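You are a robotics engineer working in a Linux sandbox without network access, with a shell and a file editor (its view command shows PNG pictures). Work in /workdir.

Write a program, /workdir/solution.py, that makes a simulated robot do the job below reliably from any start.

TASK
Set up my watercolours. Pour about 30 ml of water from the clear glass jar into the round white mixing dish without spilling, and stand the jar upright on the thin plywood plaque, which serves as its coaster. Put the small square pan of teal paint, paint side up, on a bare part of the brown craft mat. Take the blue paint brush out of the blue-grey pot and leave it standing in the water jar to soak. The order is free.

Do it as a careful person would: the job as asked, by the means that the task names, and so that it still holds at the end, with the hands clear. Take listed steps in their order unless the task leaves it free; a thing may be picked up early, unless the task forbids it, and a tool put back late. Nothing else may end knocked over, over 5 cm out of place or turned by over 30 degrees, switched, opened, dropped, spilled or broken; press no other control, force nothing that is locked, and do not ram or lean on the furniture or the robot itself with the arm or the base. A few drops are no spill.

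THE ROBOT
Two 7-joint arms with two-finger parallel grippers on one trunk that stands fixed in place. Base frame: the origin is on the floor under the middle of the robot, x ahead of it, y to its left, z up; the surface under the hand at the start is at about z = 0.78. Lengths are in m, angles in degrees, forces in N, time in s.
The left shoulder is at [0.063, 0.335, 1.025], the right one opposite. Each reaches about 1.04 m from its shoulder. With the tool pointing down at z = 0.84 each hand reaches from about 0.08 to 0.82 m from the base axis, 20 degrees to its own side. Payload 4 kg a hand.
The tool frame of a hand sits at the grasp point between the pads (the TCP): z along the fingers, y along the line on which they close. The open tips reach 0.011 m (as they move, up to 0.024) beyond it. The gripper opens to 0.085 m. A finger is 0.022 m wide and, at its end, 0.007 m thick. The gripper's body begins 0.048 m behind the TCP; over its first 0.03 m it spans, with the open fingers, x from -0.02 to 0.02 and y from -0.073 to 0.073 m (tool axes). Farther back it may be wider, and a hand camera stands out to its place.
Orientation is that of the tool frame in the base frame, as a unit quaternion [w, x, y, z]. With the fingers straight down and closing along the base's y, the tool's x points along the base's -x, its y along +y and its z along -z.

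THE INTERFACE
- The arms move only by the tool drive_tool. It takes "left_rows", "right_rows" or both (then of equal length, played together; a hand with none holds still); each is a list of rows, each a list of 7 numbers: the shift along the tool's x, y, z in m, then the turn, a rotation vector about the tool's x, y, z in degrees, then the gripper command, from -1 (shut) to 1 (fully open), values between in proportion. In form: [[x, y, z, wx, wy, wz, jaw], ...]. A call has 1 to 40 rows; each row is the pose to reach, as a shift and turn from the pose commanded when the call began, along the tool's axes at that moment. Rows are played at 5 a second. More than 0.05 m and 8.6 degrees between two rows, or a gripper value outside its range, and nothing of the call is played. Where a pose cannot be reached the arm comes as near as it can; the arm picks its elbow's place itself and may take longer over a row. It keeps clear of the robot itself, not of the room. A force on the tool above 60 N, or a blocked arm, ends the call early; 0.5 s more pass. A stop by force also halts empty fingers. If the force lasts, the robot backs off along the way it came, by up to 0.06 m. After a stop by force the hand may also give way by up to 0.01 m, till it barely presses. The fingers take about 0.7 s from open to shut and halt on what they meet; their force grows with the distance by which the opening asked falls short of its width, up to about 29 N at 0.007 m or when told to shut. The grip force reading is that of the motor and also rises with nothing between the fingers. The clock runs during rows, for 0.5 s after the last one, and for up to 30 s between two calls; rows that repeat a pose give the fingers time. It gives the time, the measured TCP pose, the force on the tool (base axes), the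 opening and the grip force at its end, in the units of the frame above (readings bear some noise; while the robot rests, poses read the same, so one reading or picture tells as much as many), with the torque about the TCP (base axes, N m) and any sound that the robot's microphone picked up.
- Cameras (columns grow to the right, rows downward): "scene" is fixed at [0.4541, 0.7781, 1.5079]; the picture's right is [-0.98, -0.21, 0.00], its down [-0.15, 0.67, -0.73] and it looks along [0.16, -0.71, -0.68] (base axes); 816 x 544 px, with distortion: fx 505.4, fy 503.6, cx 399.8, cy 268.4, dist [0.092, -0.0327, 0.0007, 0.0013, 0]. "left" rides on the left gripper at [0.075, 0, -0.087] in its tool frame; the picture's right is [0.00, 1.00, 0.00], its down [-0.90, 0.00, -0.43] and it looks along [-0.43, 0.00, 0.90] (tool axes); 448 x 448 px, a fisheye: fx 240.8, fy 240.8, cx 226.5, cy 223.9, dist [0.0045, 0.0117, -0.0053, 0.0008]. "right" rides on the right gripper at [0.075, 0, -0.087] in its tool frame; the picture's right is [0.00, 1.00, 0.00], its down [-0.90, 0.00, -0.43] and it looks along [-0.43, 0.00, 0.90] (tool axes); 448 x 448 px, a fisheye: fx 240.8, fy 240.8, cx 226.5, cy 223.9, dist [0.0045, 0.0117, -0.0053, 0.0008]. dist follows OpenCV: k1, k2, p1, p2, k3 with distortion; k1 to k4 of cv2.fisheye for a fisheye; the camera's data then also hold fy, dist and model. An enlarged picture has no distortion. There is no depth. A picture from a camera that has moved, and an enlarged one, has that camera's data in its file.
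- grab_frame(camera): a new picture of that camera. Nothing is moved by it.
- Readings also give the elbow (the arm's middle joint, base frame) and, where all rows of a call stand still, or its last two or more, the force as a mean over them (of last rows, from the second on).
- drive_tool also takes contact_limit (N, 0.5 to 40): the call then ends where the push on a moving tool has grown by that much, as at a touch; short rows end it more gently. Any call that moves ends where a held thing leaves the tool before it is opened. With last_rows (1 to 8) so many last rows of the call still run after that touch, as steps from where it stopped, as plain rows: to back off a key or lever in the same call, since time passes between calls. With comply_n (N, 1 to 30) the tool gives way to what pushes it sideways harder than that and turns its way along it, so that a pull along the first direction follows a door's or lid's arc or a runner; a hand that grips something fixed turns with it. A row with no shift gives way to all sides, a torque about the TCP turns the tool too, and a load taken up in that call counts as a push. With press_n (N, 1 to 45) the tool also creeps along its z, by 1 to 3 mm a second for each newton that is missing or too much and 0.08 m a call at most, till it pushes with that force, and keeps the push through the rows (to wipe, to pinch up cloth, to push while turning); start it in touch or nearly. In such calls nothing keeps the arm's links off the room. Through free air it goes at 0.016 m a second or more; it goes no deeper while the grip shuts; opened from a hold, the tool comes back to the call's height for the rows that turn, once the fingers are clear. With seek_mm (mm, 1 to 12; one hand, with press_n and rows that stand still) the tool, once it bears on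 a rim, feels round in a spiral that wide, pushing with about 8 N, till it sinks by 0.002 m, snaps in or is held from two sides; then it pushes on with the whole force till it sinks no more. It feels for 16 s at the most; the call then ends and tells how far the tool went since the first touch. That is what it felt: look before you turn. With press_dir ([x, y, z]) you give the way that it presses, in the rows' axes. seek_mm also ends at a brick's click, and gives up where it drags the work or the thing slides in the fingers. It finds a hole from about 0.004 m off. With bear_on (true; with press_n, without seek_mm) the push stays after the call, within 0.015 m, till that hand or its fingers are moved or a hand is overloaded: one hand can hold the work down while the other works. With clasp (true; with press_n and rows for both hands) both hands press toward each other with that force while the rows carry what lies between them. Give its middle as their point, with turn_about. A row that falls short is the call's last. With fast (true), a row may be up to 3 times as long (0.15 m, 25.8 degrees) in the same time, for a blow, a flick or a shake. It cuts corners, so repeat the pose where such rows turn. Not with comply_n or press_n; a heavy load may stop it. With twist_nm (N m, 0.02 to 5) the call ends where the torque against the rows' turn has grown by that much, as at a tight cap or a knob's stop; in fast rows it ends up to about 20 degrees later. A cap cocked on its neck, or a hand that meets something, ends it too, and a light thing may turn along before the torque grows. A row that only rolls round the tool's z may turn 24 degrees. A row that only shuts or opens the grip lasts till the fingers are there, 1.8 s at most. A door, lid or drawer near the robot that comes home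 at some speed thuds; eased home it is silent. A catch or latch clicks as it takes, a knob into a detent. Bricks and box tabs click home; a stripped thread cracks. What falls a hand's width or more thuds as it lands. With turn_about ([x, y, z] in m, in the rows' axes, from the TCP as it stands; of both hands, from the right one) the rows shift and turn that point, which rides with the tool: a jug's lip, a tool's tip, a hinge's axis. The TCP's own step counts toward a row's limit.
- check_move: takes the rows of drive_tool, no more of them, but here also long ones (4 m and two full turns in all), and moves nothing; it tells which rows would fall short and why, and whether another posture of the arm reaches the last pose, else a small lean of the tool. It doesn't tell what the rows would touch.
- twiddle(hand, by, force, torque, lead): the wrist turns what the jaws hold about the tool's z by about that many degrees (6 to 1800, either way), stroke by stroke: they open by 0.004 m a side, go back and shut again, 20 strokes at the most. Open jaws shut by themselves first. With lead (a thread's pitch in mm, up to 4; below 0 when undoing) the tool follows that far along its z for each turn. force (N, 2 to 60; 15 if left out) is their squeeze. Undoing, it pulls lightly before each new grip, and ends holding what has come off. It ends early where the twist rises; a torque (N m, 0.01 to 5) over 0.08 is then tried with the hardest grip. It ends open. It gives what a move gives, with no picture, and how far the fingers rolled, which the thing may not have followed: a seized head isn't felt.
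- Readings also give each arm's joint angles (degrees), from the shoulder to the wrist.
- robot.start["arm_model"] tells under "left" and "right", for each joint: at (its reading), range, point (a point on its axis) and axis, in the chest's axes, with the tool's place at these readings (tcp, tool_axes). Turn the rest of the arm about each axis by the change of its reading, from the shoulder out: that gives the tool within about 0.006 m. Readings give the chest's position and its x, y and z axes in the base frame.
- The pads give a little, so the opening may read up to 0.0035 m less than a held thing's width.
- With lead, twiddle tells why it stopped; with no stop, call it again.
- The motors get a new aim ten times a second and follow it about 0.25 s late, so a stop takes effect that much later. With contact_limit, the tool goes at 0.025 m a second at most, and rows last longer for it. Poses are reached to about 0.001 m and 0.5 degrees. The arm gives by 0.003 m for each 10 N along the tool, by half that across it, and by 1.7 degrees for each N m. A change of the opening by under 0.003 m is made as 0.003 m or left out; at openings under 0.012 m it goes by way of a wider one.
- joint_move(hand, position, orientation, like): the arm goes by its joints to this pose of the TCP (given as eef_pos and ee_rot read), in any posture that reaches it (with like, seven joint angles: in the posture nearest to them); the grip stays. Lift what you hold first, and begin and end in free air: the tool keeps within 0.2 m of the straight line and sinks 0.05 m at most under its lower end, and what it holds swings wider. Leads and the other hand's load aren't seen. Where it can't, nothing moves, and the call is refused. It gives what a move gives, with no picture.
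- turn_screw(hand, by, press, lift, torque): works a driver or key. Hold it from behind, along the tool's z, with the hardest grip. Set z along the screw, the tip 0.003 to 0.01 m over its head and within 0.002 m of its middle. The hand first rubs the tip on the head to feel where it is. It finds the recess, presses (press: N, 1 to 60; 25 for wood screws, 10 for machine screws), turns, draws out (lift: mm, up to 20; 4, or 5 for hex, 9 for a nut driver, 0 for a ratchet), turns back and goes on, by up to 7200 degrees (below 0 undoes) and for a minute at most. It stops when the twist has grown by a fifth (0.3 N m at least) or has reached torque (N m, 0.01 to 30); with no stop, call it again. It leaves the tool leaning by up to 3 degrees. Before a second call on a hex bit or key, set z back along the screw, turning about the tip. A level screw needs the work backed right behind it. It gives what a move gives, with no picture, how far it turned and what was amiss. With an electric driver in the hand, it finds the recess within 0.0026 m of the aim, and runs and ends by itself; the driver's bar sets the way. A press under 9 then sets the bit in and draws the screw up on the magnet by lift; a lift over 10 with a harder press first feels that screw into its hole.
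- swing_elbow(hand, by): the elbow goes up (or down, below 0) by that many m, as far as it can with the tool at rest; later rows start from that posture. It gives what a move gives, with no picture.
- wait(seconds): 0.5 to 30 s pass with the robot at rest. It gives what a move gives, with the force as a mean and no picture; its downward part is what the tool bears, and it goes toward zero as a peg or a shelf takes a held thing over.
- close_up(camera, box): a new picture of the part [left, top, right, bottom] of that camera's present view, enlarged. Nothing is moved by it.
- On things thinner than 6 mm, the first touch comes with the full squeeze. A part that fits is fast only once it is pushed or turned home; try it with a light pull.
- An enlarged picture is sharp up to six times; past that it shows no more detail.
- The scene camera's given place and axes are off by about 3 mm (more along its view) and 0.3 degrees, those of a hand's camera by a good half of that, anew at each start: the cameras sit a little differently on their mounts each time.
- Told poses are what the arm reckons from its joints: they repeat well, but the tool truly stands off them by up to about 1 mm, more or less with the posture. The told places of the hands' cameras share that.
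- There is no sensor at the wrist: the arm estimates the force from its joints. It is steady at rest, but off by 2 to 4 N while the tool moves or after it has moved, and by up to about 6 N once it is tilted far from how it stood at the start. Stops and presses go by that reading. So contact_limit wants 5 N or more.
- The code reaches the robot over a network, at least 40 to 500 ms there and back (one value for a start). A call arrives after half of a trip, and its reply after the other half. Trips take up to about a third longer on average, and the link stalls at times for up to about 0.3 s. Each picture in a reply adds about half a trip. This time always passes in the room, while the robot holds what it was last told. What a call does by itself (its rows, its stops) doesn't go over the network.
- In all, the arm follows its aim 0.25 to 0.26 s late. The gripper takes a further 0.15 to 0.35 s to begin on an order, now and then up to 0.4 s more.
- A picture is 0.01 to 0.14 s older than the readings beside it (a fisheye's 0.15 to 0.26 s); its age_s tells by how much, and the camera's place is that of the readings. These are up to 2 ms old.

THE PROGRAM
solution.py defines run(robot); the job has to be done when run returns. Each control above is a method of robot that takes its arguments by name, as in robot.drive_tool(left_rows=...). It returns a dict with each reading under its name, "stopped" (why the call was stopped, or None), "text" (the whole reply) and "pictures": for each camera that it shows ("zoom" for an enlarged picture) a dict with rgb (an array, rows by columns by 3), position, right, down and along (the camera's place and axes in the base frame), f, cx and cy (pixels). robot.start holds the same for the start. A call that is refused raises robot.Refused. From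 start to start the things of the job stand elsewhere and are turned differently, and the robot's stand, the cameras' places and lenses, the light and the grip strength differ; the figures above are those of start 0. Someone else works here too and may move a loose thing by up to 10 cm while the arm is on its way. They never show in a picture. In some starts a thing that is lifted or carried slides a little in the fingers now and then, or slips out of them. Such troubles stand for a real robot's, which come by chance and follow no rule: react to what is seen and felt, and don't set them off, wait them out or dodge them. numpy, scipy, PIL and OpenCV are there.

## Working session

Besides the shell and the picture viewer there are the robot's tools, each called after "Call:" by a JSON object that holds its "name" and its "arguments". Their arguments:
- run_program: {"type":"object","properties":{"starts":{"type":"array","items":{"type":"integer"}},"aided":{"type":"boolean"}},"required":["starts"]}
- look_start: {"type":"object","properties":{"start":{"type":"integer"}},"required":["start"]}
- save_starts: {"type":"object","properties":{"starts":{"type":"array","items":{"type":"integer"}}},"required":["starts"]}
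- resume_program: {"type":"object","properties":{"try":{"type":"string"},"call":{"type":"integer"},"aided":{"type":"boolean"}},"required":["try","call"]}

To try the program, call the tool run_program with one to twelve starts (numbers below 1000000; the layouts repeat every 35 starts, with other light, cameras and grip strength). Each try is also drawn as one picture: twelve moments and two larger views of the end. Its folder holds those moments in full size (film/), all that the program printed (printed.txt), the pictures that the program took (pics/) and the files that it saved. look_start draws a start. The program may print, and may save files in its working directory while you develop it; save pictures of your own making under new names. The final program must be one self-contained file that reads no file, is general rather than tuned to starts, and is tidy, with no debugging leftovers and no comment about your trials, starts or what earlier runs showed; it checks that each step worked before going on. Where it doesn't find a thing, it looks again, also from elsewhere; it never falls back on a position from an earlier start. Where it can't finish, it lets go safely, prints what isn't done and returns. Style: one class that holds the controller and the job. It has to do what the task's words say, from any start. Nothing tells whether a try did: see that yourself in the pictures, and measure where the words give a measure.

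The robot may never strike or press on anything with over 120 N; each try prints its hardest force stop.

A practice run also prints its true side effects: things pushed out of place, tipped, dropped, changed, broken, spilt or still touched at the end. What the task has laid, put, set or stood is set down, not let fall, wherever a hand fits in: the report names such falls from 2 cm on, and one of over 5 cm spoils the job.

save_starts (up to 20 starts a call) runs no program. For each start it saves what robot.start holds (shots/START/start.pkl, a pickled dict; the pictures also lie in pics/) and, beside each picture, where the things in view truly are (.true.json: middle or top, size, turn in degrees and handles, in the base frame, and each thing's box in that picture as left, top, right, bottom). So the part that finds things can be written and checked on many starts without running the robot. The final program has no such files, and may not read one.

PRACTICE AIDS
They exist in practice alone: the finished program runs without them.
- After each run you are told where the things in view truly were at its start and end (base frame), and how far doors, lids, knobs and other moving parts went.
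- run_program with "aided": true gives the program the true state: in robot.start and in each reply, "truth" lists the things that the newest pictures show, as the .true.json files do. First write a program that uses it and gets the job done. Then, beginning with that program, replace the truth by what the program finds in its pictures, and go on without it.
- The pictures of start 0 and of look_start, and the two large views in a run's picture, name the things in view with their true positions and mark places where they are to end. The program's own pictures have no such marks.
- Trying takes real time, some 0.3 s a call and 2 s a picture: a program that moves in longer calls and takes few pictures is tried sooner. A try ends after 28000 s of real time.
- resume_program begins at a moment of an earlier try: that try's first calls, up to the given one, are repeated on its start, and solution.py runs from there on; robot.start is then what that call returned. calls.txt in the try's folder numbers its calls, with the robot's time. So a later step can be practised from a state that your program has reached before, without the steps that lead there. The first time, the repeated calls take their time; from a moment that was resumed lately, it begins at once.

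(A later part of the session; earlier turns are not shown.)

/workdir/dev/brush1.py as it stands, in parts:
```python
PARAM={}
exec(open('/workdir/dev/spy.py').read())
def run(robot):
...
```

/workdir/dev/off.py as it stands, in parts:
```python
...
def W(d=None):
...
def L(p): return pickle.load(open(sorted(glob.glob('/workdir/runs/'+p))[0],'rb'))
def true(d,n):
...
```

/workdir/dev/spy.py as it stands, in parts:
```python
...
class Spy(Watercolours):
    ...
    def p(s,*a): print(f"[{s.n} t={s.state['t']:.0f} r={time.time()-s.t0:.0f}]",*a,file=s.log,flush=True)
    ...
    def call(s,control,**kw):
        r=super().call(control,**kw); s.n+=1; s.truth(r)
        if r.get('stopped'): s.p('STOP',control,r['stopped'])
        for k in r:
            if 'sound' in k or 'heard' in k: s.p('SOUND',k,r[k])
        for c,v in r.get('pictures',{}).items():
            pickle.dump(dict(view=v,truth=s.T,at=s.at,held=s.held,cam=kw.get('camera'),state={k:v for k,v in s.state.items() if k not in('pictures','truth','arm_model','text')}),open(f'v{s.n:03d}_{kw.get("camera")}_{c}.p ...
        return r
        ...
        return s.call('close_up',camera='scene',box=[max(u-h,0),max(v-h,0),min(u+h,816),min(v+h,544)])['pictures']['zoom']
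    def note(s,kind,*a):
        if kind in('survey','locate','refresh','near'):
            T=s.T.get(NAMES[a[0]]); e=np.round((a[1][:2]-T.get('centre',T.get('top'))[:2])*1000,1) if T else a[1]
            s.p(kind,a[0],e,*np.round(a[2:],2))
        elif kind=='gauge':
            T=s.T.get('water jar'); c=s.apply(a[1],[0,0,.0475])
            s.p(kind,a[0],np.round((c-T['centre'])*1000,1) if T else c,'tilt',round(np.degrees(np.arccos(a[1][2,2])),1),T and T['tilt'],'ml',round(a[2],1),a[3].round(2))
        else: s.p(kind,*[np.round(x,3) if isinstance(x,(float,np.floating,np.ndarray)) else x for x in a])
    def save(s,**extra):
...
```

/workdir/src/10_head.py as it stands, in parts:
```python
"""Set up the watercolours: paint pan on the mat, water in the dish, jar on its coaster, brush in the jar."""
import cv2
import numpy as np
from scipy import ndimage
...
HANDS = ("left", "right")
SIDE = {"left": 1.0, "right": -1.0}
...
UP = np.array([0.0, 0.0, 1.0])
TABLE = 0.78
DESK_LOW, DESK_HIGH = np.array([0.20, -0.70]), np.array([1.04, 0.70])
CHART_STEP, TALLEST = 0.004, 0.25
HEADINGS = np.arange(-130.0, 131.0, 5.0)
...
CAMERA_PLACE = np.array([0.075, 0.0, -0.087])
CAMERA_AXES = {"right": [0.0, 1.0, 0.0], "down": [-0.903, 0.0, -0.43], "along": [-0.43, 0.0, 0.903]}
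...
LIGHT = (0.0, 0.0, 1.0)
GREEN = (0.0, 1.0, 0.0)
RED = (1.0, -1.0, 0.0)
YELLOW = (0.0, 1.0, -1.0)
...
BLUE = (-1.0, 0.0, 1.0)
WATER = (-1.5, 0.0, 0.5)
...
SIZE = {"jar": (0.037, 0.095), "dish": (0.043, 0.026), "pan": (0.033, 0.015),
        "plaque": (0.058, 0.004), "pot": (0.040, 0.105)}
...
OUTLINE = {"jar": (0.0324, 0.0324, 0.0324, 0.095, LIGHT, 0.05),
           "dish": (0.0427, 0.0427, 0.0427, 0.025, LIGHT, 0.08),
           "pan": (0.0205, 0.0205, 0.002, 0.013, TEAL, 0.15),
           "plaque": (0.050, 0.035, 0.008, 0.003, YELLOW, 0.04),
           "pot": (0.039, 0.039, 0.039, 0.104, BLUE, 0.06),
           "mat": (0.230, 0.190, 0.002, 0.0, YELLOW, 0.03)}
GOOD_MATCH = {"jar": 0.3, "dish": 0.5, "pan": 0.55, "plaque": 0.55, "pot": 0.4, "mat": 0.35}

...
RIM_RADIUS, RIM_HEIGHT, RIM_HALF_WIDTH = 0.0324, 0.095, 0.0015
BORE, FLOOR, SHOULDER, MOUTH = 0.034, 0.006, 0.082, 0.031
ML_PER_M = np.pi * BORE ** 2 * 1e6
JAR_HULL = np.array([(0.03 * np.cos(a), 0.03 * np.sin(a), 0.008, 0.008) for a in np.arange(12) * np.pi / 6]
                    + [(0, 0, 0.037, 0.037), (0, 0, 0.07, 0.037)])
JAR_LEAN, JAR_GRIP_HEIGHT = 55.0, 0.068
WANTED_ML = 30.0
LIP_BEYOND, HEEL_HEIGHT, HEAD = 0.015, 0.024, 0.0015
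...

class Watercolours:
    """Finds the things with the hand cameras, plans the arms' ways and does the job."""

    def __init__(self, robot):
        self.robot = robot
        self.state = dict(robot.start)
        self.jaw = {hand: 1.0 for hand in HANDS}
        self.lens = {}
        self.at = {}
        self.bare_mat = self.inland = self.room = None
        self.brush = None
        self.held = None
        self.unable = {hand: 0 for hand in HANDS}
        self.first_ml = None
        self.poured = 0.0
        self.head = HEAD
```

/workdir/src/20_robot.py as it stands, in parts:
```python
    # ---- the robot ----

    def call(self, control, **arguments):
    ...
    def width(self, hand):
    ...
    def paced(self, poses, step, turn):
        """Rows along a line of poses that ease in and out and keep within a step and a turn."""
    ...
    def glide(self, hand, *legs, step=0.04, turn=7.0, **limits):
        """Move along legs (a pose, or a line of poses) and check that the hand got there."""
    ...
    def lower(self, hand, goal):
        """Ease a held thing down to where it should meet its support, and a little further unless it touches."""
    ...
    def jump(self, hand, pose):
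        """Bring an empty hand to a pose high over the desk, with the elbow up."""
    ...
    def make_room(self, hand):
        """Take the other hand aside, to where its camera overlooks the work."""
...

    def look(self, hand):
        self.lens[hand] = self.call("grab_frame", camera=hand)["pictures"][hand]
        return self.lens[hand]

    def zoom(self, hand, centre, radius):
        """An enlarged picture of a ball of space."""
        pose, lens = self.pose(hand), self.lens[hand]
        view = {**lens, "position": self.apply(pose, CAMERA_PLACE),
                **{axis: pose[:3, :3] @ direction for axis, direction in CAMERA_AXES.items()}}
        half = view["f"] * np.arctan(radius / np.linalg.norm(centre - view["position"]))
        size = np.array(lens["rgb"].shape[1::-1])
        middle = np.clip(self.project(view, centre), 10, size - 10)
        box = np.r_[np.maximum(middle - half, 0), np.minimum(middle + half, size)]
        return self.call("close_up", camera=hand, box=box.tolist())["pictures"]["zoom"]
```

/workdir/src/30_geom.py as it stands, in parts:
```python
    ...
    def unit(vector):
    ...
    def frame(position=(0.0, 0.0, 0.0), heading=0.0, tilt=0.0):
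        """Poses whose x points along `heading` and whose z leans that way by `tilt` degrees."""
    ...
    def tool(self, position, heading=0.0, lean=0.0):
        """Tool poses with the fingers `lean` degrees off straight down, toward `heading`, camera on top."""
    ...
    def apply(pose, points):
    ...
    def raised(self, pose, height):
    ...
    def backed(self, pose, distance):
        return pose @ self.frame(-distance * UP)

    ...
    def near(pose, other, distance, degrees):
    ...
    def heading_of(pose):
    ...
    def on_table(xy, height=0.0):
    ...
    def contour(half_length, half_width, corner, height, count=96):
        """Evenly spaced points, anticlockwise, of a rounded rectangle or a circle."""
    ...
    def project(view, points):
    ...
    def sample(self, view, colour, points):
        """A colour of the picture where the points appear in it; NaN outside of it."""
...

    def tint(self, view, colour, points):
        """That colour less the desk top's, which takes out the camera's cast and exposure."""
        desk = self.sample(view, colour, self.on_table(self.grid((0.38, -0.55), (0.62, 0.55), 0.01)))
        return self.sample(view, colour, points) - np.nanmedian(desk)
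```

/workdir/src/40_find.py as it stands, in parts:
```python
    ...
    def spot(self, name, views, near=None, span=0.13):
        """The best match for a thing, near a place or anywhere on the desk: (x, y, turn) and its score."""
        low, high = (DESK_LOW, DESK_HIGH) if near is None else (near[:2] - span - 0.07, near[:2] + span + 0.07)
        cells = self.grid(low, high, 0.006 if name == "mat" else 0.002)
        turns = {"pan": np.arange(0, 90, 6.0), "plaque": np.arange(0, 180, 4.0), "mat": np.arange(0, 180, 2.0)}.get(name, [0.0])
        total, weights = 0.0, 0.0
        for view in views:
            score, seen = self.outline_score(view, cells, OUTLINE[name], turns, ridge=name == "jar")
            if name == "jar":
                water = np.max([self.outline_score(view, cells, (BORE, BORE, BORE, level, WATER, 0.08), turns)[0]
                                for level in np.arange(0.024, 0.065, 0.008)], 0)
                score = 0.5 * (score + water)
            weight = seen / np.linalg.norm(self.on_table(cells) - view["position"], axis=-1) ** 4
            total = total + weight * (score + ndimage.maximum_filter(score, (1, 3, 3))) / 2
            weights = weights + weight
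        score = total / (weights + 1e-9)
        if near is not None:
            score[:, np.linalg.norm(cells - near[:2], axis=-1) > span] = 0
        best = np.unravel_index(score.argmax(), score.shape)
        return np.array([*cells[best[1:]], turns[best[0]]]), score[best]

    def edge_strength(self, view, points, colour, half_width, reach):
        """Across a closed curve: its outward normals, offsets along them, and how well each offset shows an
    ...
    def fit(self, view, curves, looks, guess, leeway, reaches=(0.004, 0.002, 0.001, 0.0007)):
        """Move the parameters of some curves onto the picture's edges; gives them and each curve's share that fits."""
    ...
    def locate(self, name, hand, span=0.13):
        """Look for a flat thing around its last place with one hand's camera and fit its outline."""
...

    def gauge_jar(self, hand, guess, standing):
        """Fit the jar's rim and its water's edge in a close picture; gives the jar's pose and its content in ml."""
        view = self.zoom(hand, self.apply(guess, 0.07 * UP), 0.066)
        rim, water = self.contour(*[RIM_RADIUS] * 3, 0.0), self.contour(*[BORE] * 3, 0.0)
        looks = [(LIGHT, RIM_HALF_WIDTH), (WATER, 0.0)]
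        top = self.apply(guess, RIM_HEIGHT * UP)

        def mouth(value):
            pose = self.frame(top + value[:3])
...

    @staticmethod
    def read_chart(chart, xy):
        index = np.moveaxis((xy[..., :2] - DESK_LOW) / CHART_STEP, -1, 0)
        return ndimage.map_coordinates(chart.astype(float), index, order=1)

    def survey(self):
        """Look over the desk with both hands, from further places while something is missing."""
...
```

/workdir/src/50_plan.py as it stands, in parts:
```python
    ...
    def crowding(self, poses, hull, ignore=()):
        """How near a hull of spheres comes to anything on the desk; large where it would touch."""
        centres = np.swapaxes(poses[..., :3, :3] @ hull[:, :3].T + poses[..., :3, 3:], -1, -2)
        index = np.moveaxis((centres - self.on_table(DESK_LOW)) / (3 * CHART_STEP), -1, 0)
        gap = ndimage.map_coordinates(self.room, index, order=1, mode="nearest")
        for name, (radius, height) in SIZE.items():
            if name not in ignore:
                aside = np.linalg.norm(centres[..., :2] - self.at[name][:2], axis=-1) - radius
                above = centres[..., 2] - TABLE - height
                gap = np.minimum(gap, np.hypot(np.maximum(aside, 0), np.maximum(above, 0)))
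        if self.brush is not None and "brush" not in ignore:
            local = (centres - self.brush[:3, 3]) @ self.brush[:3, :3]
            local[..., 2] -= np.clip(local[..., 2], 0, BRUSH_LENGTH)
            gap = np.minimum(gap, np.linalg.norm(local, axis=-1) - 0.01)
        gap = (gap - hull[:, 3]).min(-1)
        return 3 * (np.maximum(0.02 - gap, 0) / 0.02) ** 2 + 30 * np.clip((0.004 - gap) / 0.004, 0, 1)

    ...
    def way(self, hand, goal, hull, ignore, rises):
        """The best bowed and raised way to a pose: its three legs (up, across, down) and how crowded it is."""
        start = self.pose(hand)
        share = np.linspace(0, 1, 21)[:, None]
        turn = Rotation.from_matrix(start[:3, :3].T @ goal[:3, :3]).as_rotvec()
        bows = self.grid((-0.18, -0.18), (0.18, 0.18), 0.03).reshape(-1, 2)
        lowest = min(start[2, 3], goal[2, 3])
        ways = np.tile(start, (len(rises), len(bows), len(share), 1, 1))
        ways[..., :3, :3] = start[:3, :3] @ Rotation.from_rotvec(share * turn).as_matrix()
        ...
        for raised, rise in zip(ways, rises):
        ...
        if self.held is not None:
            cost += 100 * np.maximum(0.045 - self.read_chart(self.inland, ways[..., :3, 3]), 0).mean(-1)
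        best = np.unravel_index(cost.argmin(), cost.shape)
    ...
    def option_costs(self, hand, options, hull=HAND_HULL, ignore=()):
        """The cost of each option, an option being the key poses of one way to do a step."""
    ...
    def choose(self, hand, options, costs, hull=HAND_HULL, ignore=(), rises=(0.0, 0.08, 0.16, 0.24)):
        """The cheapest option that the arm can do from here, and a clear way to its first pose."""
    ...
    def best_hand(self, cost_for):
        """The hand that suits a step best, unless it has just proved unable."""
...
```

View /tmp/m.jpg

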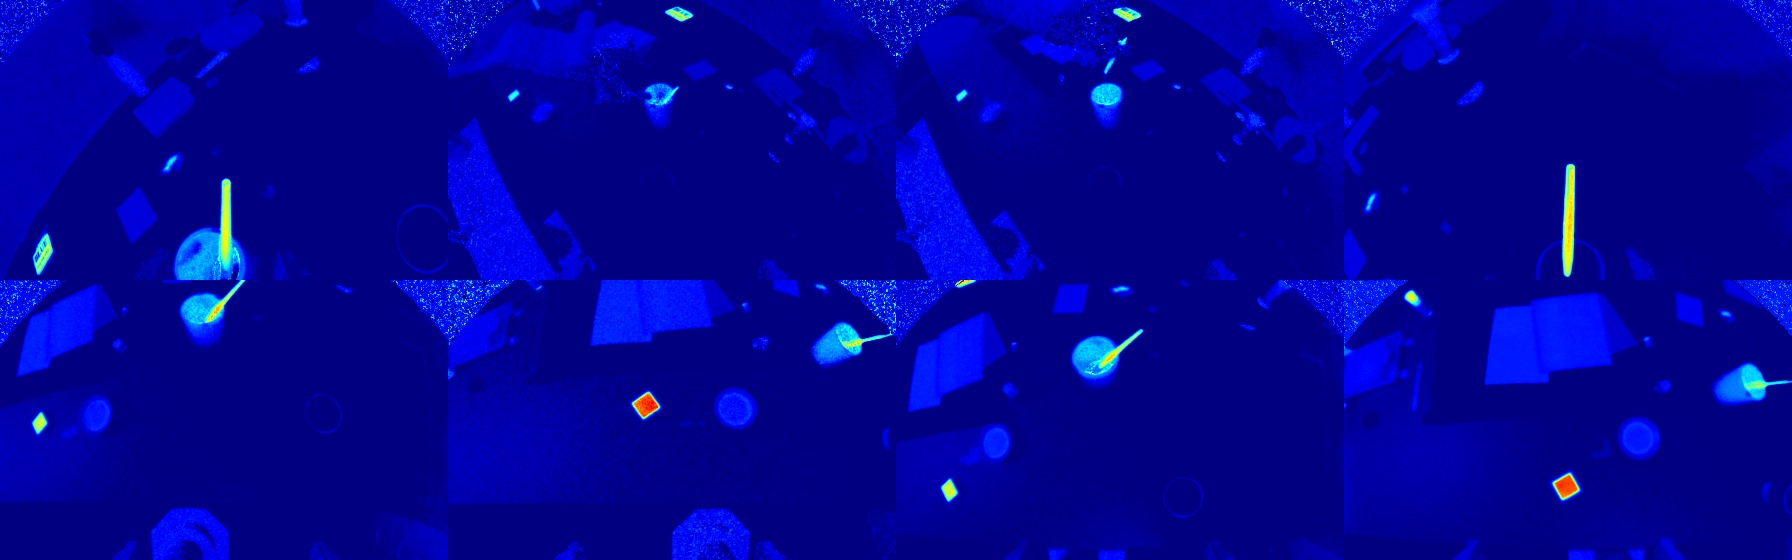

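```bash
cd /workdir && python3 - <<'E'
def sub(p,a,b):
    s=open(p).read(); assert s.count(a)==1,(p,a,s.count(a)); open(p,'w').write(s.replace(a,b))
def cut(p,a,b,new):
    s=open(p).read(); i=s.index(a); j=s.index(b,i) if b else len(s); open(p,'w').write(s[:i]+new+s[j:])
H='src/10_head.py'
sub(H,'''           "mat": (0.230, 0.190, 0.002, 0.0, YELLOW, 0.03)}
GOOD_MATCH = {"jar": 0.3, "dish": 0.5, "pan": 0.55, "plaque": 0.55, "pot": 0.4, "mat": 0.35}''',
'''           "mat": (0.230, 0.190, 0.002, 0.0, YELLOW, 0.03),
           "brush": (0.075, 0.006, 0.005, 0.006, BLUE, 0.1)}
GOOD_MATCH = {"jar": 0.3, "dish": 0.55, "pan": 0.55, "plaque": 0.45, "pot": 0.4, "mat": 0.35, "brush": 0.15}''')
cut(H,'WANTED_ML = 30.0','class Watercolours','''WANTED_ML, ENOUGH_ML = 30.0, 25.0
LIP_BEYOND, HEEL_HEIGHT, HEAD = 0.006, 0.021, 0.0015
# Tilts, row by row, about the one that would leave the right amount in the jar at rest. The pour is brisk and
# is cut off sharply, since a trickle runs down the outside of the glass.
POUR_TILTS = np.array([-12, -10, -7, -4, -1, 1, 2, 2, 2, -2, -8, -14, -18, -20, -20.0])

PAN_GRIP_HEIGHT = 0.024
PAN_HULL = np.array([(x, y, 0.008, 0.008) for x in (-0.019, 0, 0.019) for y in (-0.019, 0, 0.019)])

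# The brush's frame has its origin at the tip of the bristles and its z along the handle.
BRUSH_LENGTH, BRUSH_FERRULE, BRUSH_GRIP = 0.2, 0.05, 0.162
BRUSH_HULL = np.array([(0, 0, z, 0.008) for z in np.arange(0.008, 0.2, 0.024)])
# A brush at rest in a vessel: how far its tip is from the axis, the tip's height, and its tilt.
BRUSH_REST = {"pot": (0.018, 0.010, 26.0), "jar": (0.029, 0.012, 31.0)}

# The openings at which the fingers hold each thing.
HOLDING = {"jar": (0.068, 0.078), "pan": (0.044, 0.054), "brush": (0.004, 0.017)}


''')
cut(H,'        self.lens = {}','\n    # ---- the' if False else None,'''        self.views = {}
        self.at = {}
        self.seen = set()
        self.desk_edge = DESK_LOW[0]
        self.bare_mat = self.room = None
        self.brush = self.brush_in = None
        self.held = None
        self.unable = dict.fromkeys(HANDS, 0)
        self.pan_goal = None
        self.first_ml = None
        self.poured = 0.0
        self.more_tilt = 0.0
''')
R='src/20_robot.py'
cut(R,'    def look(self, hand):',None,'''    def look(self, hand):
        """A picture from a hand, with the desk top's colour in it to take out the camera's cast and exposure."""
        view = dict(self.call("grab_frame", camera=hand)["pictures"][hand])
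        points = self.on_table(self.grid((0.38, -0.55), (0.62, 0.55), 0.01)).reshape(-1, 3)
        colours = np.stack([self.sample(view, channel, points) for channel in np.eye(3)], 1)
        colours = colours[colours[:, 1] > np.log(np.percentile(view["rgb"], 85) + 8) - 0.5]
        view["desk"] = np.median(colours, 0) if len(colours) > 500 or hand not in self.views else self.views[hand]["desk"]
        self.views[hand] = view
        return view

    def zoom(self, hand, centre, radius):
        """An enlarged picture of a ball of space."""
        pose, last = self.pose(hand), self.views[hand]
        view = {**last, "position": self.apply(pose, CAMERA_PLACE),
                **{axis: pose[:3, :3] @ direction for axis, direction in CAMERA_AXES.items()}}
        half = view["f"] * np.arctan(radius / np.linalg.norm(centre - view["position"]))
        size = np.array(last["rgb"].shape[1::-1])
        middle = np.clip(self.project(view, centre), 10, size - 10)
        box = np.r_[np.maximum(middle - half, 0), np.minimum(middle + half, size)]
        return {**self.call("close_up", camera=hand, box=box.tolist())["pictures"]["zoom"], "desk": last["desk"]}
''')
G='src/30_geom.py'
cut(G,'    def tint(',None,'''    def tint(self, view, colour, points):
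        """That colour less the desk top's."""
        return self.sample(view, colour, points) - view["desk"] @ colour
''')
F='src/40_find.py'
sub(F,'''        turns = {"pan": np.arange(0, 90, 6.0), "plaque": np.arange(0, 180, 4.0), "mat": np.arange(0, 180, 2.0)}.get(name, [0.0])
''','''        turns = {"pan": np.arange(0, 90, 6.0), "plaque": np.arange(0, 180, 4.0),
                 "mat": np.arange(0, 180, 2.0), "brush": np.arange(0, 180, 3.0)}.get(name, [0.0])
''')
sub(F,'''        score = total / (weights + 1e-9)
''','''        score = total / (weights + 1e-9) * (cells[..., 0] > self.desk_edge + 0.01)
''')
cut(F,'    def gauge_jar(','    def note(','''    def gauge_jar(self, hand, guess, standing=False, upright=True):
        """Fit the jar's rim in a close picture and, if it is upright, its water's edge; gives its pose and its ml."""
        view = self.zoom(hand, self.apply(guess, 0.07 * UP), 0.066)
        rim, water = self.contour(*[RIM_RADIUS] * 3, 0.0), self.contour(*[BORE] * 3, 0.0)
        looks = [(LIGHT, RIM_HALF_WIDTH), (WATER, 0.0)]
        top = self.apply(guess, RIM_HEIGHT * UP)

        def mouth(value):
            pose = self.frame(top + value[:3])
            pose[:3, :3] = guess[:3, :3] @ Rotation.from_rotvec([value[3], value[4], 0]).as_matrix()
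            return pose

        def curves(value):
            pose = mouth(value)
            return [self.apply(pose, rim), self.apply(pose, -value[5] * UP) + water]

        def water_score(value):
            strength = self.edge_strength(view, curves(value)[1], WATER, 0.0, 0.0008)[2]
            return np.clip(strength.max(1), 0, 0.25).mean()

        play = 0.002 if standing else 0.1
        leeway = np.array([0.01, 0.01, 0.003 if standing else 0.01, play / 3, play, 0.02])
        value, shares = self.fit(view, lambda v: curves(v)[:1], looks[:1], np.zeros(6), leeway,
                                 (0.012, 0.008, 0.004, 0.002, 0.001))
        if upright:
            value = max((value + [0, 0, 0, 0, pitch, depth] for depth in np.arange(0.025, 0.082, 0.0015)
                         for pitch in ([0.0] if standing else np.arange(-0.05, 0.051, 0.025))), key=water_score)
            value, shares = self.fit(view, curves, looks, value, leeway, (0.002, 0.0015, 0.001, 0.0007))
        pose, content = self.backed(mouth(value), RIM_HEIGHT), (RIM_HEIGHT - FLOOR - value[5]) * ML_PER_M
        self.note("gauge", standing, pose, content, shares, value)
        if shares.min() < 0.3 or shares.mean() < 0.45:
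            raise RuntimeError("the jar doesn't show clearly")
        return pose, content

    def brush_score(self, view, poses):
        """For each pose, the share of the blue handle that shows there, less what shows beyond its ends."""
        along = np.r_[BRUSH_FERRULE - 0.006, np.linspace(BRUSH_FERRULE + 0.006, BRUSH_LENGTH - 0.003, 16), BRUSH_LENGTH + 0.005]
        weights = np.r_[-2.0, 2.0, np.ones(14), 3.0, -3.0] / 19
        radius = np.interp(along, [0.05, 0.075, 0.2], [0.005, 0.007, 0.0037])[:, None]
        centres = poses[:, None, :3, 3] + along[:, None] * poses[:, None, :3, 2]
        rays = centres - view["position"]
        across = self.unit(np.cross(poses[:, None, :3, 2], rays))
        clear = radius + 0.002 + 1.5 * np.linalg.norm(rays, axis=-1, keepdims=True) / view["f"]
        points = np.stack([centres + offset * across for offset in (radius / 2, -radius / 2, clear, -clear)])
        blue = np.clip(np.nan_to_num(self.tint(view, BLUE, points)), 0.15, 0.7)
        return np.clip((blue[:2].mean(0) + blue[:2].min(0) - blue[2:].mean(0) - blue[2:].max(0)) / 0.6, 0, 1) @ weights

    def fit_brush(self, views, guesses, leeway, about=None):
        """Shake some guesses at the brush's pose, in the axes `about`, till it fits the pictures; gives it and its score."""
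        random = np.random.default_rng(0)
        guesses = np.reshape(guesses, (-1, 4, 4))
        source, value = np.arange(4000) % len(guesses), np.zeros((4000, 6))
        for scale in np.geomspace(1.0, 0.1, 7):
            value = value + scale * random.standard_normal(value.shape)
            moves = self.frame(value[:, :3] * leeway[:3])
            moves[:, :3, :3] = Rotation.from_rotvec(value[:, 3:] * leeway[3:], degrees=True).as_matrix()
            pivots = self.backed(guesses[source], -BRUSH_LENGTH / 2) if about is None else about
            poses = pivots @ moves @ np.linalg.inv(pivots) @ guesses[source]
            scores = np.mean([self.brush_score(view, poses) for view in views], 0)
            best = np.argsort(0.006 * (value ** 2).sum(1) - scores)[:80]
            source, value = np.repeat(source[best], 50), np.repeat(value[best], 50, 0)
        return poses[best[0]], scores[best[0]]

    def sight_brush(self, views, vessel):
        """The brush's pose in a vessel or, with none, lying on the desk, and how well it shows there."""
        if vessel:
            aside, height, tilt = BRUSH_REST[vessel]
            guesses = (self.frame(self.on_table(self.at[vessel]), np.arange(0, 360, 10.0))
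                       @ self.frame((-aside, 0.0, height), 0.0, tilt))
            leeway = (0.003, 0.003, 0.003, 3.0, 2.0, 0.0)
        else:
            place = self.at["brush"]
            guesses = self.backed(self.frame(self.on_table(place, 0.006), place[2] + np.array([0, 180]), 90.0),
                                  (BRUSH_LENGTH + BRUSH_FERRULE) / 2)
            leeway = (0.002, 0.004, 0.006, 3.0, 1.5, 0.0)
        pose, score = self.fit_brush(views, guesses, leeway)
        self.note("brush", vessel, pose, score)
        return pose, score

    def find_brush(self, views):
        """Look for the brush in the pot and in the jar, and failing that all over the desk."""
        sightings = {}
        for vessel in self.seen & BRUSH_REST.keys():
            close = [self.zoom(hand, self.on_table(self.at[vessel], 0.13), 0.13) for hand in HANDS]
            sightings[vessel] = self.sight_brush(close, vessel)
        if not any(score > GOOD_MATCH["brush"] for _, score in sightings.values()):
            self.at["brush"], _ = self.spot("brush", views)
            close = [self.zoom(hand, self.on_table(self.at["brush"]), 0.13) for hand in HANDS]
            sightings[None] = self.sight_brush(close, None)
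        vessel = max(sightings, key=lambda vessel: sightings[vessel][1])
        if sightings[vessel][1] > GOOD_MATCH["brush"]:
            self.brush, self.brush_in = sightings[vessel][0], vessel
            self.seen.add("brush")

    def surfaces(self, view, cells):
        """Which cells show the plain desk top, which are as light as it, and which are of the mat's brown."""
        red, yellow, light = (ndimage.gaussian_filter(self.tint(view, colour, self.on_table(cells)), 0.8)
                              for colour in (RED, YELLOW, GREEN))
        return (np.abs(red) < 0.07) & (np.abs(yellow) < 0.08) & (light > -0.6), light > -0.45, (yellow > 0.09) & (red > 0.04)

    def map_desk(self, views):
        """Chart the bare mat, and the room left by other things that stand about."""
        cells = self.grid(DESK_LOW, DESK_HIGH, CHART_STEP)
        mat = self.at.get("mat", np.zeros(3))
        outside_mat = np.max(np.abs((cells - mat[:2]) @ self.frame(heading=mat[2])[:2, :2]) - OUTLINE["mat"][:2], -1)
        known = cells[..., 0] < self.desk_edge + 0.02
        for name in SIZE.keys() & self.seen:
            known |= np.linalg.norm(cells - self.at[name][:2], axis=-1) < SIZE[name][0] + 0.022
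        flats, bare, nearest = [], False, np.inf
        for view in views:
            plain, light, brown = self.surfaces(view, cells)
            flats.append(ndimage.binary_erosion(plain | (outside_mat < 0.02) & light, iterations=2, border_value=1))
            distance = np.linalg.norm(self.on_table(cells) - view["position"], axis=-1) + np.where(light, 0, 1)
            bare, nearest = np.where(distance < nearest, brown & (outside_mat < -0.005), bare), np.minimum(nearest, distance)
        self.bare_mat = ndimage.distance_transform_edt(ndimage.median_filter(bare, 3)) * CHART_STEP
        posts, solid, layers = cells[::3, ::3], (~np.any(flats, 0) & ~known)[::3, ::3], []
        for level in np.arange(0.0, 0.42, 3 * CHART_STEP):
            for view, flat in zip(views, flats):
                eye = view["position"]
                behind = eye[:2] + (posts - eye[:2]) / max(1 - level / (eye[2] - TABLE), 0.1)
                solid = solid & (self.read_chart(flat, behind) < 0.5) & (level < TALLEST)
            layers.append(solid)
        self.room = ndimage.distance_transform_edt(~np.dstack(layers)) * 3 * CHART_STEP - 0.008

    @staticmethod
    def read_chart(chart, xy):
        index = np.moveaxis((xy[..., :2] - DESK_LOW) / CHART_STEP, -1, 0)
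        return ndimage.map_coordinates(chart.astype(float), index, order=1)

    def survey(self):
        """Look over the desk with both hands, from further places while something is missing."""
        views, self.seen = [], set()
        cells = self.grid((DESK_LOW[0], -0.5), (0.6, 0.5), CHART_STEP)
        for x, y, lean in ((0.42, 0.20, 15.0), (0.52, 0.13, 10.0), (0.40, 0.40, 22.0)):
            for hand in sorted(HANDS, key=lambda hand: self.pose(hand)[2, 3]):
                self.jump(hand, self.tool((x, y * SIDE[hand], TABLE + 0.38), 0.0, lean))
            views += [self.look(hand) for hand in HANDS]
            plain = np.any([self.surfaces(view, cells)[0] for view in views], 0)
            self.desk_edge = cells[np.argmax(plain.mean(1) > 0.55), 0, 0]
            for name in sorted(OUTLINE.keys() - self.seen - {"brush"}):
                place, score = self.spot(name, views[-2:])
                self.note("survey", name, place, score)
                if score > GOOD_MATCH[name]:
                    self.at[name] = place
                    self.seen.add(name)
            if "brush" not in self.seen:
                self.find_brush(views[-2:])
            if self.seen == OUTLINE.keys():
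                break
        self.map_desk(views)

''')
P='src/50_plan.py'
sub(P,'''        for name, (radius, height) in SIZE.items():
            if name not in ignore:
''','''        for name, (radius, height) in SIZE.items():
            if name in self.at and name not in ignore:
''')
sub(P,"np.maximum(0.045 - self.read_chart(self.inland, ways[..., :3, 3]), 0)","np.maximum(self.desk_edge + 0.045 - ways[..., 0, 3], 0)")
G='src/30_geom.py'
sub(G,"return pose @ self.frame(-distance * UP)","return pose @ self.frame(-distance * UP)")
open('src/60_job.py','w').write('''
    # ---- taking and leaving things ----

    def holding(self):
        hand, name, _ = self.held
        return HOLDING[name][0] < self.width(hand) < HOLDING[name][1]

    def check_hold(self):
        if not self.holding():
            raise RuntimeError(f"the {self.held[1]} is not in the fingers")

    def take(self, hand, name, grasp, pose):
        """Go the last bit to a grasp and shut the fingers on the thing that is at the pose."""
        self.glide(hand, grasp, step=0.005, contact_limit=12)
        self.held = hand, name, np.linalg.inv(grasp) @ pose
        self.grip(hand, -1.0)
        self.check_hold()

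    def release(self, hand):
        """Open the fingers and draw them straight back."""
        self.grip(hand, CLEAR_JAW[self.held[1]])
        self.held = None
        self.glide(hand, self.backed(self.pose(hand), 0.075), step=0.02)
        self.jaw[hand] = 1.0

    def refresh(self):
        """See with both hands whether someone has moved any of the things that stand on the desk."""
        views = [self.look(hand) for hand in HANDS]
        for name in sorted(SIZE.keys() & self.at.keys()):
            if self.held and name == self.held[1]:
                continue
            place, score = max((self.spot(name, [view], self.at[name]) for view in views), key=lambda found: found[1])
            self.note("refresh", name, place, score)
            shift = place[:2] - self.at[name][:2]
            if score > GOOD_MATCH[name] + 0.1 and np.linalg.norm(shift) > 0.012:
                self.at[name] = place
                if name == self.brush_in:
                    self.brush[:2, 3] += shift

    def carry(self, hand, options, onward=0.0, ignore=(), **pace):
        """Carry what the hand holds, as low as it can go, to the best of some options; tells which."""
        _, name, pose = self.held
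        hull = self.hull(pose, HULL[name])
        costs = self.option_costs(hand, options, hull, [name, *ignore]) + self.crowding(options[:, 0], hull, [name]) + onward
        best, legs = self.choose(hand, options, costs, hull, [name], (0.0, 0.012, 0.03, 0.06))
        self.glide(hand, *legs, step=0.022, turn=5.0)
        self.check_hold()
        return best

    def set_aside(self, hand):
        """Stand the held jar or pan on the nearest free part of the desk."""
        _, name, pose = self.held
        now = self.pose(hand) @ pose
        spots = now[:2, 3] + self.grid((-0.12, -0.12), (0.12, 0.12), 0.02).reshape(-1, 2)
        spots = spots[spots[:, 0] > self.desk_edge + 0.06]
        stands = self.frame(self.on_table(spots), self.heading_of(now)) @ np.linalg.inv(pose)
        costs = 10 * np.linalg.norm(spots - now[:2, 3], axis=1)
        for other in SIZE.keys() & self.at.keys() - {name}:
            costs += 200 * np.maximum(SIZE[other][0] + 0.07 - np.linalg.norm(spots - self.at[other][:2], axis=1), 0)
        options = np.stack([self.raised(stands, 0.018), stands, self.backed(stands, 0.075)], 1)
        self.lower(hand, stands[self.carry(hand, options, costs)])

    def let_go(self):
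        """After a mishap, put down what is still held and free the hand."""
        if self.held is None:
            return
        hand, name, _ = self.held
        if self.holding() and name == "brush":
            self.dip_brush(hand, "pot")
        elif self.holding():
            self.set_aside(hand)
        self.release(hand)

    # ---- the paint pan ----

    def pan_grasps(self):
        headings = (self.at["pan"][2] + np.arange(0, 360, 90) + 180) % 360 - 180
        grasps = self.tool(self.on_table(self.at["pan"], PAN_GRIP_HEIGHT), headings)
        return np.stack([self.raised(grasps, 0.11), grasps], 1)

    def pan_places(self):
        """Poses that put the pan on bare mat, and a cost that favours much bare mat around it."""
        spots = self.grid(DESK_LOW, DESK_HIGH, 0.008).reshape(-1, 2)
        room = self.read_chart(self.bare_mat, spots)
        if room.max() < 0.034:
            raise RuntimeError("no bare part of the mat is large enough")
        roomy = room > min(room.max() - 0.006, 0.05)
        spots, room = np.repeat(spots[roomy], 4, 0), np.repeat(room[roomy], 4)
        headings = self.at["mat"][2] + 90.0 * np.arange(len(spots))
        places = self.tool(self.on_table(spots, PAN_GRIP_HEIGHT), headings)
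        return np.stack([self.raised(places, 0.018), places], 1), 150 * (room.max() - room)

    def place_pan(self):
        places, cramped = self.pan_places()
        hand = self.best_hand(lambda hand: self.option_costs(hand, self.pan_grasps(), ignore=["pan"]).min()
                              + self.option_costs(hand, places, ignore=["pan"]).min())
        self.make_room(hand)
        for _ in range(4):
            grasps = self.pan_grasps()
            best, legs = self.choose(hand, grasps, self.option_costs(hand, grasps, ignore=["pan"]))
            self.glide(hand, *legs)
            if self.locate("pan", hand) > 0.015:
                continue
            grasp = min(self.pan_grasps()[:, 1], key=lambda pose: np.abs(pose - grasps[best, 1]).sum())
            self.glide(hand, self.raised(grasp, 0.04))
            if self.locate("pan", hand) < 0.008:
                break
        else:
            raise RuntimeError("the pan doesn't stay in one place")
        self.take(hand, "pan", grasp, grasp @ np.linalg.inv(self.tool(PAN_GRIP_HEIGHT * UP)))
        self.glide(hand, self.raised(grasp, 0.018), step=0.01)
        self.refresh()
        place = places[self.carry(hand, places, cramped), 1]
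        self.lower(hand, place)
        self.pan_goal = place[:2, 3]
        self.release(hand)

    # ---- the jar ----

    def jar_grip(self):
        """The tool's pose in the jar's frame, as it is meant to be."""
        return self.backed(self.tool(JAR_GRIP_HEIGHT * UP, 0.0, JAR_LEAN), 0.002)

    def jar_grasps(self, place):
        """For each heading: where the hand looks at a jar standing at a place, and where it grips it."""
        grasps = self.frame(self.on_table(place), HEADINGS) @ self.jar_grip()
        return np.stack([self.raised(self.backed(grasps, 0.1), 0.025), grasps], 1)

    def pouring(self, heading, tilt):
        """The jar's pose at a tilt: it tips over its heel beside the dish till the lip is over the dish's middle."""
        t, radius = np.radians(tilt), SIZE["jar"][0]
        lip_ahead = RIM_HEIGHT * np.sin(t) - (radius - RIM_RADIUS) * np.cos(t)
        heel = np.minimum(-SIZE["dish"][0] - 0.017, LIP_BEYOND - lip_ahead)
        foot = np.stack([heel - radius * np.cos(t), 0 * t, HEEL_HEIGHT + radius * np.sin(t)], -1)
        return self.frame(self.on_table(self.at["dish"]), heading) @ self.frame(foot, 0.0, tilt)

    def pour_options(self, grip):
        return self.pouring(HEADINGS[:, None], np.array([0.0, 25.0, 50.0, 76.0])) @ grip

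    @staticmethod
    def tilt_that_keeps(content):
        """The tilt at which that many ml stay in the jar."""
        tilts = np.arange(25.0, 90.0, 0.25)
        t = np.radians(tilts)[:, None]
        height = np.arange(FLOOR, RIM_HEIGHT, 0.0005) + 0.00025
        radius = np.interp(height, [SHOULDER, RIM_HEIGHT], [BORE, MOUTH])
        dry = np.clip((MOUTH - ((RIM_HEIGHT - height) * np.cos(t) + HEAD) / np.sin(t)) / radius, -1, 1)
        kept = (radius ** 2 * (np.arccos(dry) - dry * np.sqrt(1 - dry ** 2))).sum(1) * 0.0005 * 1e6
        return np.interp(content, kept[::-1], tilts[::-1])

    def take_jar(self, hand, onward):
        """Find the jar from close by, grip it and lift it a little; gives its content."""
        for _ in range(4):
            grasps = self.jar_grasps(self.at["jar"])
            best, legs = self.choose(hand, grasps, self.option_costs(hand, grasps, ignore=["jar"]) + onward)
            self.glide(hand, *legs)
            place, score = self.spot("jar", [self.look(hand)], self.at["jar"])
            self.note("near", "jar", place, score)
            if score < GOOD_MATCH["jar"]:
                raise RuntimeError("the jar is not where it was")
            moved, self.at["jar"] = np.linalg.norm(place[:2] - self.at["jar"][:2]), place
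            if moved < 0.02:
                break
        else:
            raise RuntimeError("the jar doesn't stay in one place")
        jar, _ = self.gauge_jar(hand, self.frame(self.on_table(place), HEADINGS[best]), standing=True)
        self.glide(hand, self.backed(self.jar_grasps(jar[:2, 3])[best, 1], 0.06), step=0.015)
        jar, _ = self.gauge_jar(hand, self.frame(self.on_table(jar[:2, 3]), HEADINGS[best]), standing=True)
        grasp = self.jar_grasps(jar[:2, 3])[best, 1]
        self.take(hand, "jar", grasp, grasp @ np.linalg.inv(self.jar_grip()))
        self.glide(hand, self.raised(grasp, 0.018), step=0.006)
        return self.check_jar(hand)

    def check_jar(self, hand):
        """See how the upright jar sits in the fingers now; gives its content."""
        self.check_hold()
        jar, content = self.gauge_jar(hand, self.pose(hand) @ self.held[2])
        self.held = hand, "jar", np.linalg.inv(self.pose(hand)) @ jar
        return content

    def tip_jar(self, hand, heading, start, end):
        self.glide(hand, self.pouring(heading, np.linspace(start, end, 16)) @ np.linalg.inv(self.held[2]), step=0.012, turn=3.0)

    def ready_to_pour(self, hand):
        """With the jar tilted short of pouring: whether it still sits as it did, over the dish."""
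        expected = self.pose(hand) @ self.held[2]
        jar, _ = self.gauge_jar(hand, expected, upright=False)
        place, score = self.spot("dish", [self.look(hand)], self.at["dish"])
        self.note("near", "dish", place, score)
        self.note("ready", np.linalg.inv(self.backed(expected, -RIM_HEIGHT)) @ self.backed(jar, -RIM_HEIGHT))
        dish_moved = score > GOOD_MATCH["dish"] and np.linalg.norm(place[:2] - self.at["dish"][:2]) > 0.012
        return self.near(self.backed(jar, -RIM_HEIGHT), self.backed(expected, -RIM_HEIGHT), 0.003, 2.5) and not dish_moved

    def pour(self, hand, onward):
        """Pour, read the level in the upright jar, and pour again while too little has gone into the dish."""
        for _ in range(7):
            self.refresh()
            heading = HEADINGS[self.carry(hand, self.pour_options(np.linalg.inv(self.held[2])), onward, ["dish"])]
            self.check_jar(hand)
            if not self.near(np.linalg.inv(self.held[2]), self.jar_grip(), 0.013, 14.0):
                raise RuntimeError("the jar has slid too far in the fingers to pour from")
            if self.locate("dish", hand) > 0.015:
                continue
            self.note("prepour", hand, heading, self.first_ml)
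            tilts = self.tilt_that_keeps(self.first_ml - WANTED_ML) + self.more_tilt + POUR_TILTS
            self.tip_jar(hand, heading, 0.0, tilts[0])
            try:
                if not self.ready_to_pour(hand):
                    continue
                self.poured = WANTED_ML
                self.play(hand, list(self.pouring(heading, tilts) @ np.linalg.inv(self.held[2])))
            finally:
                if self.holding():
                    self.tip_jar(hand, heading, self.tilt_of(self.pose(hand) @ self.held[2]), 0.0)
                    self.call("wait", seconds=2.0)
                content = self.check_jar(hand)
            self.poured = self.first_ml - content
            self.note("poured", hand, self.poured)
            if self.poured > ENOUGH_ML:
                return
            self.more_tilt += (WANTED_ML - self.poured - 4.5) / 5.7
        raise RuntimeError("the pouring doesn't come off")

    def stand_options(self):
        """For each heading: the jar just above the plaque, standing on it, and the hand drawn back from it."""
        stands = self.frame(self.on_table(self.at["plaque"], SIZE["plaque"][1]), HEADINGS) @ np.linalg.inv(self.held[2])
        return np.stack([self.raised(stands, 0.021), stands, self.backed(stands, 0.075)], 1)

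    def stand_jar(self, hand):
        self.refresh()
        for _ in range(4):
            best = self.carry(hand, self.stand_options(), ignore=["plaque"])
            self.check_jar(hand)
            place, score = self.spot("plaque", [self.look(each) for each in HANDS], self.at["plaque"])
            self.note("near", "plaque", place, score)
            if score < 0.8 * GOOD_MATCH["plaque"]:
                raise RuntimeError("the plaque is not where it was")
            moved = np.linalg.norm(place[:2] - self.at["plaque"][:2])
            self.at["plaque"] = place if moved > 0.007 else (place + self.at["plaque"]) / 2
            if moved < 0.015:
                break
        else:
            raise RuntimeError("the plaque doesn't stay in one place")
        self.lower(hand, self.stand_options()[best, 1])
        self.release(hand)

    def handle_jar(self):
        """Pour if that is still to do, then stand the jar on the plaque."""
        def stages(hand):
            """The least cost of what follows the grasp and the pour, for each heading they might have."""
            swing = np.abs(HEADINGS[:, None] - HEADINGS) / 110
            stand = self.option_costs(hand, self.jar_grasps(self.at["plaque"]), ignore=["jar", "plaque"])
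            if not to_pour:
                return (swing + stand).min(1), None
            after_pour = (swing + np.minimum(stand, 8 + stand / 100)).min(1)
            pour = self.option_costs(hand, self.pour_options(self.jar_grip()), ignore=["jar", "dish"])
            return (swing + pour + after_pour).min(1), after_pour

        to_pour = self.poured <= ENOUGH_ML
        hand = self.best_hand(lambda hand: np.min(
            self.option_costs(hand, self.jar_grasps(self.at["jar"]), ignore=["jar"]) + stages(hand)[0]))
        after_grasp, after_pour = stages(hand)
        self.make_room(hand)
        content = self.take_jar(hand, after_grasp - after_grasp.min())
        if self.first_ml is None:
            self.first_ml = content
        if to_pour:
            self.pour(hand, after_pour - after_pour.min())
        self.stand_jar(hand)

    # ---- the brush ----

    def brush_grasps(self):
        """Ways to take the brush by its handle: where the hand looks at it, grips it and has it lifted clear."""
        if self.brush_in:
            rolls, angles = self.grid((-180, -45), (170, -25), 10.0).reshape(-1, 2).T
            grasps = self.brush @ self.tool(BRUSH_GRIP * UP, rolls, angles)
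        else:
            point, axis = self.apply(self.brush, BRUSH_GRIP * UP), self.brush[:3, 2]
            point[2] = max(point[2] + 0.012, TABLE + 0.0255)
            grasps = self.tool(point, np.degrees(np.arctan2(axis[1], axis[0]))[None])
        return np.stack([self.backed(grasps, 0.1), grasps, self.raised(grasps, 0.122)], 1)

    def dip_options(self, vessel, grip):
        """For each heading: the brush leaning a little, over the vessel's mouth, entering it, and on its floor."""
        aside, floor, tilt = BRUSH_REST[vessel]
        turned = self.frame(heading=-self.heading_of(grip)) @ grip
        towards = self.frame(self.on_table(self.at[vessel]), np.arange(-180, 180, 10.0))
        tips = (-0.006, 0.0, 0.13), (-0.006, 0.0, 0.095), (-0.65 * aside, 0.0, floor + 0.004)
        return np.concatenate([towards[:, None] @ self.frame(tips, 0.0, tilt - 9) @ self.frame(heading=roll) @ turned
                               for roll in np.arange(0, 360, 45.0)])

    def check_brush(self, hand):
        """See how the brush sits in the fingers now."""
        self.check_hold()
        brush = self.pose(hand) @ self.held[2]
        views = [self.zoom(each, self.apply(brush, 0.1 * UP), 0.11) for each in HANDS]
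        brush, score = self.fit_brush(views, brush, (0.004, 0.001, 0.004, 1.0, 5.0, 1.0), self.pose(hand))
        self.note("brush", "hand", brush, score)
        if score > GOOD_MATCH["brush"]:
            self.held = hand, "brush", np.linalg.inv(self.pose(hand)) @ brush

    def dip_brush(self, hand, vessel):
        """Stand the held brush in a vessel, bristles down."""
        for _ in range(4):
            best = self.carry(hand, self.dip_options(vessel, np.linalg.inv(self.held[2])), ignore=[vessel])
            place, score = self.spot(vessel, [self.look(each) for each in HANDS], self.at[vessel])
            self.note("near", vessel, place, score)
            if score < 0.8 * GOOD_MATCH[vessel]:
                raise RuntimeError(f"the {vessel} is not where it was")
            self.check_brush(hand)
            if np.linalg.norm(place[:2] - self.at[vessel][:2]) < 0.008:
                break
            self.at[vessel] = place
        else:
            raise RuntimeError(f"the {vessel} doesn't stay in one place")
        over, entering, down = self.dip_options(vessel, np.linalg.inv(self.held[2]))[best]
        self.glide(hand, over, step=0.015)
        stopped = self.play(hand, self.paced([over, entering, down], 0.005, 5.0), contact_limit=9)
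        self.check_hold()
        if stopped and self.pose(hand)[2, 3] > down[2, 3] + 0.018:
            self.glide(hand, over, step=0.015)
            raise RuntimeError(f"the brush met something on its way into the {vessel}")

    def soak_brush(self):
        def costs(hand):
            grasps = self.brush_grasps()
            dips = [self.option_costs(hand, self.dip_options("jar", grip), ignore=["jar", "brush"]).min()
                    for grip in np.linalg.inv(self.brush) @ grasps[:1, 1]]
            return self.option_costs(hand, grasps, ignore=["brush"]) + dips[0]

        hand = self.best_hand(lambda hand: costs(hand).min())
        self.make_room(hand)
        self.jaw[hand] = CLEAR_JAW["brush"]
        for _ in range(4):
            grasps = self.brush_grasps()
            best, legs = self.choose(hand, grasps, costs(hand))
            self.glide(hand, *legs)
            name = self.brush_in or "brush"
            self.at[name], score = self.spot(name, [self.look(each) for each in HANDS], self.at[name])
            self.note("near", name, self.at[name], score)
            middle = self.on_table(self.at[name], 0.14 if self.brush_in else 0.0)
            self.brush, score = self.sight_brush([self.zoom(each, middle, 0.11) for each in HANDS], self.brush_in)
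            if score < GOOD_MATCH["brush"]:
                raise RuntimeError("the brush is not where it was")
            look, grasp, lifted = min(self.brush_grasps(), key=lambda option: np.abs(option - grasps[best]).sum())
            if self.near(grasp, grasps[best, 1], 0.015, 12.0):
                break
        else:
            raise RuntimeError("the brush doesn't stay in one place")
        self.glide(hand, self.backed(grasp, 0.06), step=0.02)
        self.take(hand, "brush", grasp, self.brush)
        self.brush = self.brush_in = None
        self.glide(hand, lifted, step=0.012)
        self.check_brush(hand)
        self.dip_brush(hand, "jar")
        self.release(hand)

    # ---- the job ----

    def open_steps(self):
        """What the last survey leaves to do: each step's wording, the things that it needs and its method."""
        def there(name, goal, distance):
            return name in self.seen and goal is not None and np.linalg.norm(self.at[name][:2] - goal[:2]) < distance

        steps = []
        if not there("pan", self.pan_goal, 0.018):
            steps.append(("the paint pan is not on the mat", {"pan", "mat"}, self.place_pan))
        if self.poured <= ENOUGH_ML:
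            steps.append(("the water is not poured", {"jar", "dish", "plaque"}, self.handle_jar))
        elif not there("jar", self.at.get("plaque"), 0.012):
            steps.append(("the jar is not on its coaster", {"jar", "plaque"}, self.handle_jar))
        if "brush" not in self.seen or self.brush_in != "jar":
            steps.append(("the brush is not in the jar", {"brush", "jar"}, self.soak_brush))
        return steps

    def run(self):
        tries = collections.Counter()
        for _ in range(20):
            try:
                self.let_go()
                self.survey()
                due = [step for _, needs, step in self.open_steps() if needs <= self.seen and tries[step] < 5]
                if not due:
                    break
                tries[due[0]] += 1
                self.note("step", due[0].__name__)
                due[0]()
                self.unable = dict.fromkeys(HANDS, 0)
            except (RuntimeError, self.robot.Refused) as trouble:
                print(f"Trouble: {trouble}.")
                self.note("TROUBLE", str(trouble))
        left = [wording for wording, _, _ in self.open_steps()]
        print(f"Not done: {'; '.join(left)}." if left else f"Done; {self.poured:.0f} ml went into the dish.")


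def run(robot):
    Watercolours(robot).run()
''')
sub(H,'import cv2\n','import collections\n\nimport cv2\n')
sub(H,'''# The openings at which the fingers hold each thing.
''','''# Of each thing that is carried: its spheres, the openings at which the fingers hold it, and the jaw that clears it.
HULL = {"jar": JAR_HULL, "pan": PAN_HULL, "brush": BRUSH_HULL}
CLEAR_JAW = {"jar": 1.0, "pan": 0.6, "brush": 0.3}
''')
sub(G,'''    @staticmethod
    def grid(''','''    @staticmethod
    def tilt_of(pose):
        return np.degrees(np.arccos(np.clip(pose[2, 2], -1, 1)))

    @staticmethod
    def grid(''')
sub('dev/spy.py',"        elif kind=='gauge':","""        elif kind=='brush':
            T=s.T.get('paint brush'); c=s.apply(a[1],[0,0,.1])
            s.p(kind,a[0],np.round((c-T['centre'])*1000,1) if T else c,'tilt',round(s.tilt_of(a[1]),1),T and T['tilt'],'hd',round(np.degrees(np.arctan2(a[1][1,2],a[1][0,2]))),round(a[2],2))
        elif kind=='ready': s.p(kind,(a[0][:3,3]*1000).round(1),Rotation.from_matrix(a[0][:3,:3]).as_rotvec(degrees=True).round(1))
        elif kind=='gauge':""")
sub('dev/spy.py',"dict(view=v,truth=s.T,","dict(view=v,desk={h:w['desk'] for h,w in s.views.items()},brush=s.brush,truth=s.T,")
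E
cat > dev/full.py <<'E'
exec(open('/workdir/dev/spy.py').read())
class Dev(Spy):
    def note(s,kind,*a):
        super().note(kind,*a)
        if kind=='step' or kind=='prepour': s.save(a=a)
def run(robot):
    s=Dev(robot); s.run(); s.p('end',s.poured,[w for w,_,_ in s.open_steps()])
    if 'dish' in s.at: s.zoom('left',s.on_table(s.at['dish']),.13)
E
python3 build.py full; cat > /tmp/a.py <<'E'
from off import *
def V(p):
    d=L(p); v=dict(d['view']); return v,d
def desk(s,v):
    pts=s.on_table(s.grid((0.38, -0.55), (0.62, 0.55), 0.01)).reshape(-1,3)
    c=np.stack([s.sample(v,ch,pts) for ch in np.eye(3)],1); c=c[c[:,1]>np.log(np.percentile(v['rgb'],85)+8)-.5]; print(len(c),np.median(c,0)); return np.median(c,0)
for a,b,c,e,ves in [('054','056','055','057','pot'),('079','081','080','082','jar'),('088','090','089','091','jar'),('088','090','089','091','pot')]:
    v1,d=V(f'017*/v{a}*'); v2,_=V(f'017*/v{b}*'); z1,_=V(f'017*/v{c}*'); z2,_=V(f'017*/v{e}*'); s=W(d)
    v1['desk']=z1['desk']=desk(s,v1); v2['desk']=z2['desk']=desk(s,v2)
    for vs in ([v1,v2],[z1,z2]):
        t=time.time(); p,sc=s.sight_brush(vs,ves); print(a,ves,((s.apply(p,.1*UP)-true(d,'brush'))*1000).round(1),round(s.tilt_of(p),1),round(np.degrees(np.arctan2(p[1,2],p[0,2]))),round(sc,2),round(time.time()-t,1))
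E
./py /tmp/a.py
```

```text
772 [5.2873 5.2084 5.1602]
2578 [5.2247 5.1691 5.1699]
054 pot [0.6 3.6 5.6] 27.2 -94 0.56 0.7
054 pot [1.3 2.5 4.1] 26.6 -91 0.72 0.5
830 [5.2165 5.1423 5.1059]
2309 [5.171  5.1307 5.1383]
079 jar [-0.4  2.6  3.1] 30.9 -59 0.77 0.8
079 jar [-0.3  2.3  0.6] 32.2 -58 0.97 0.5
2381 [5.3031 5.2192 5.1757]
2446 [5.2336 5.1653 5.135 ]
088 jar [0.6 2.7 0.5] 29.5 -57 0.49 0.6
088 jar [-0.4  1.4 -0.5] 31.1 -57 0.58 0.5
2381 [5.3031 5.2192 5.1757]
2446 [5.2336 5.1653 5.135 ]
088 pot [101.5 183.3   2.1] 22.4 -164 0.18 0.6
088 pot [101.2 189.9   2. ] 25.9 -180 0.0 0.5
```

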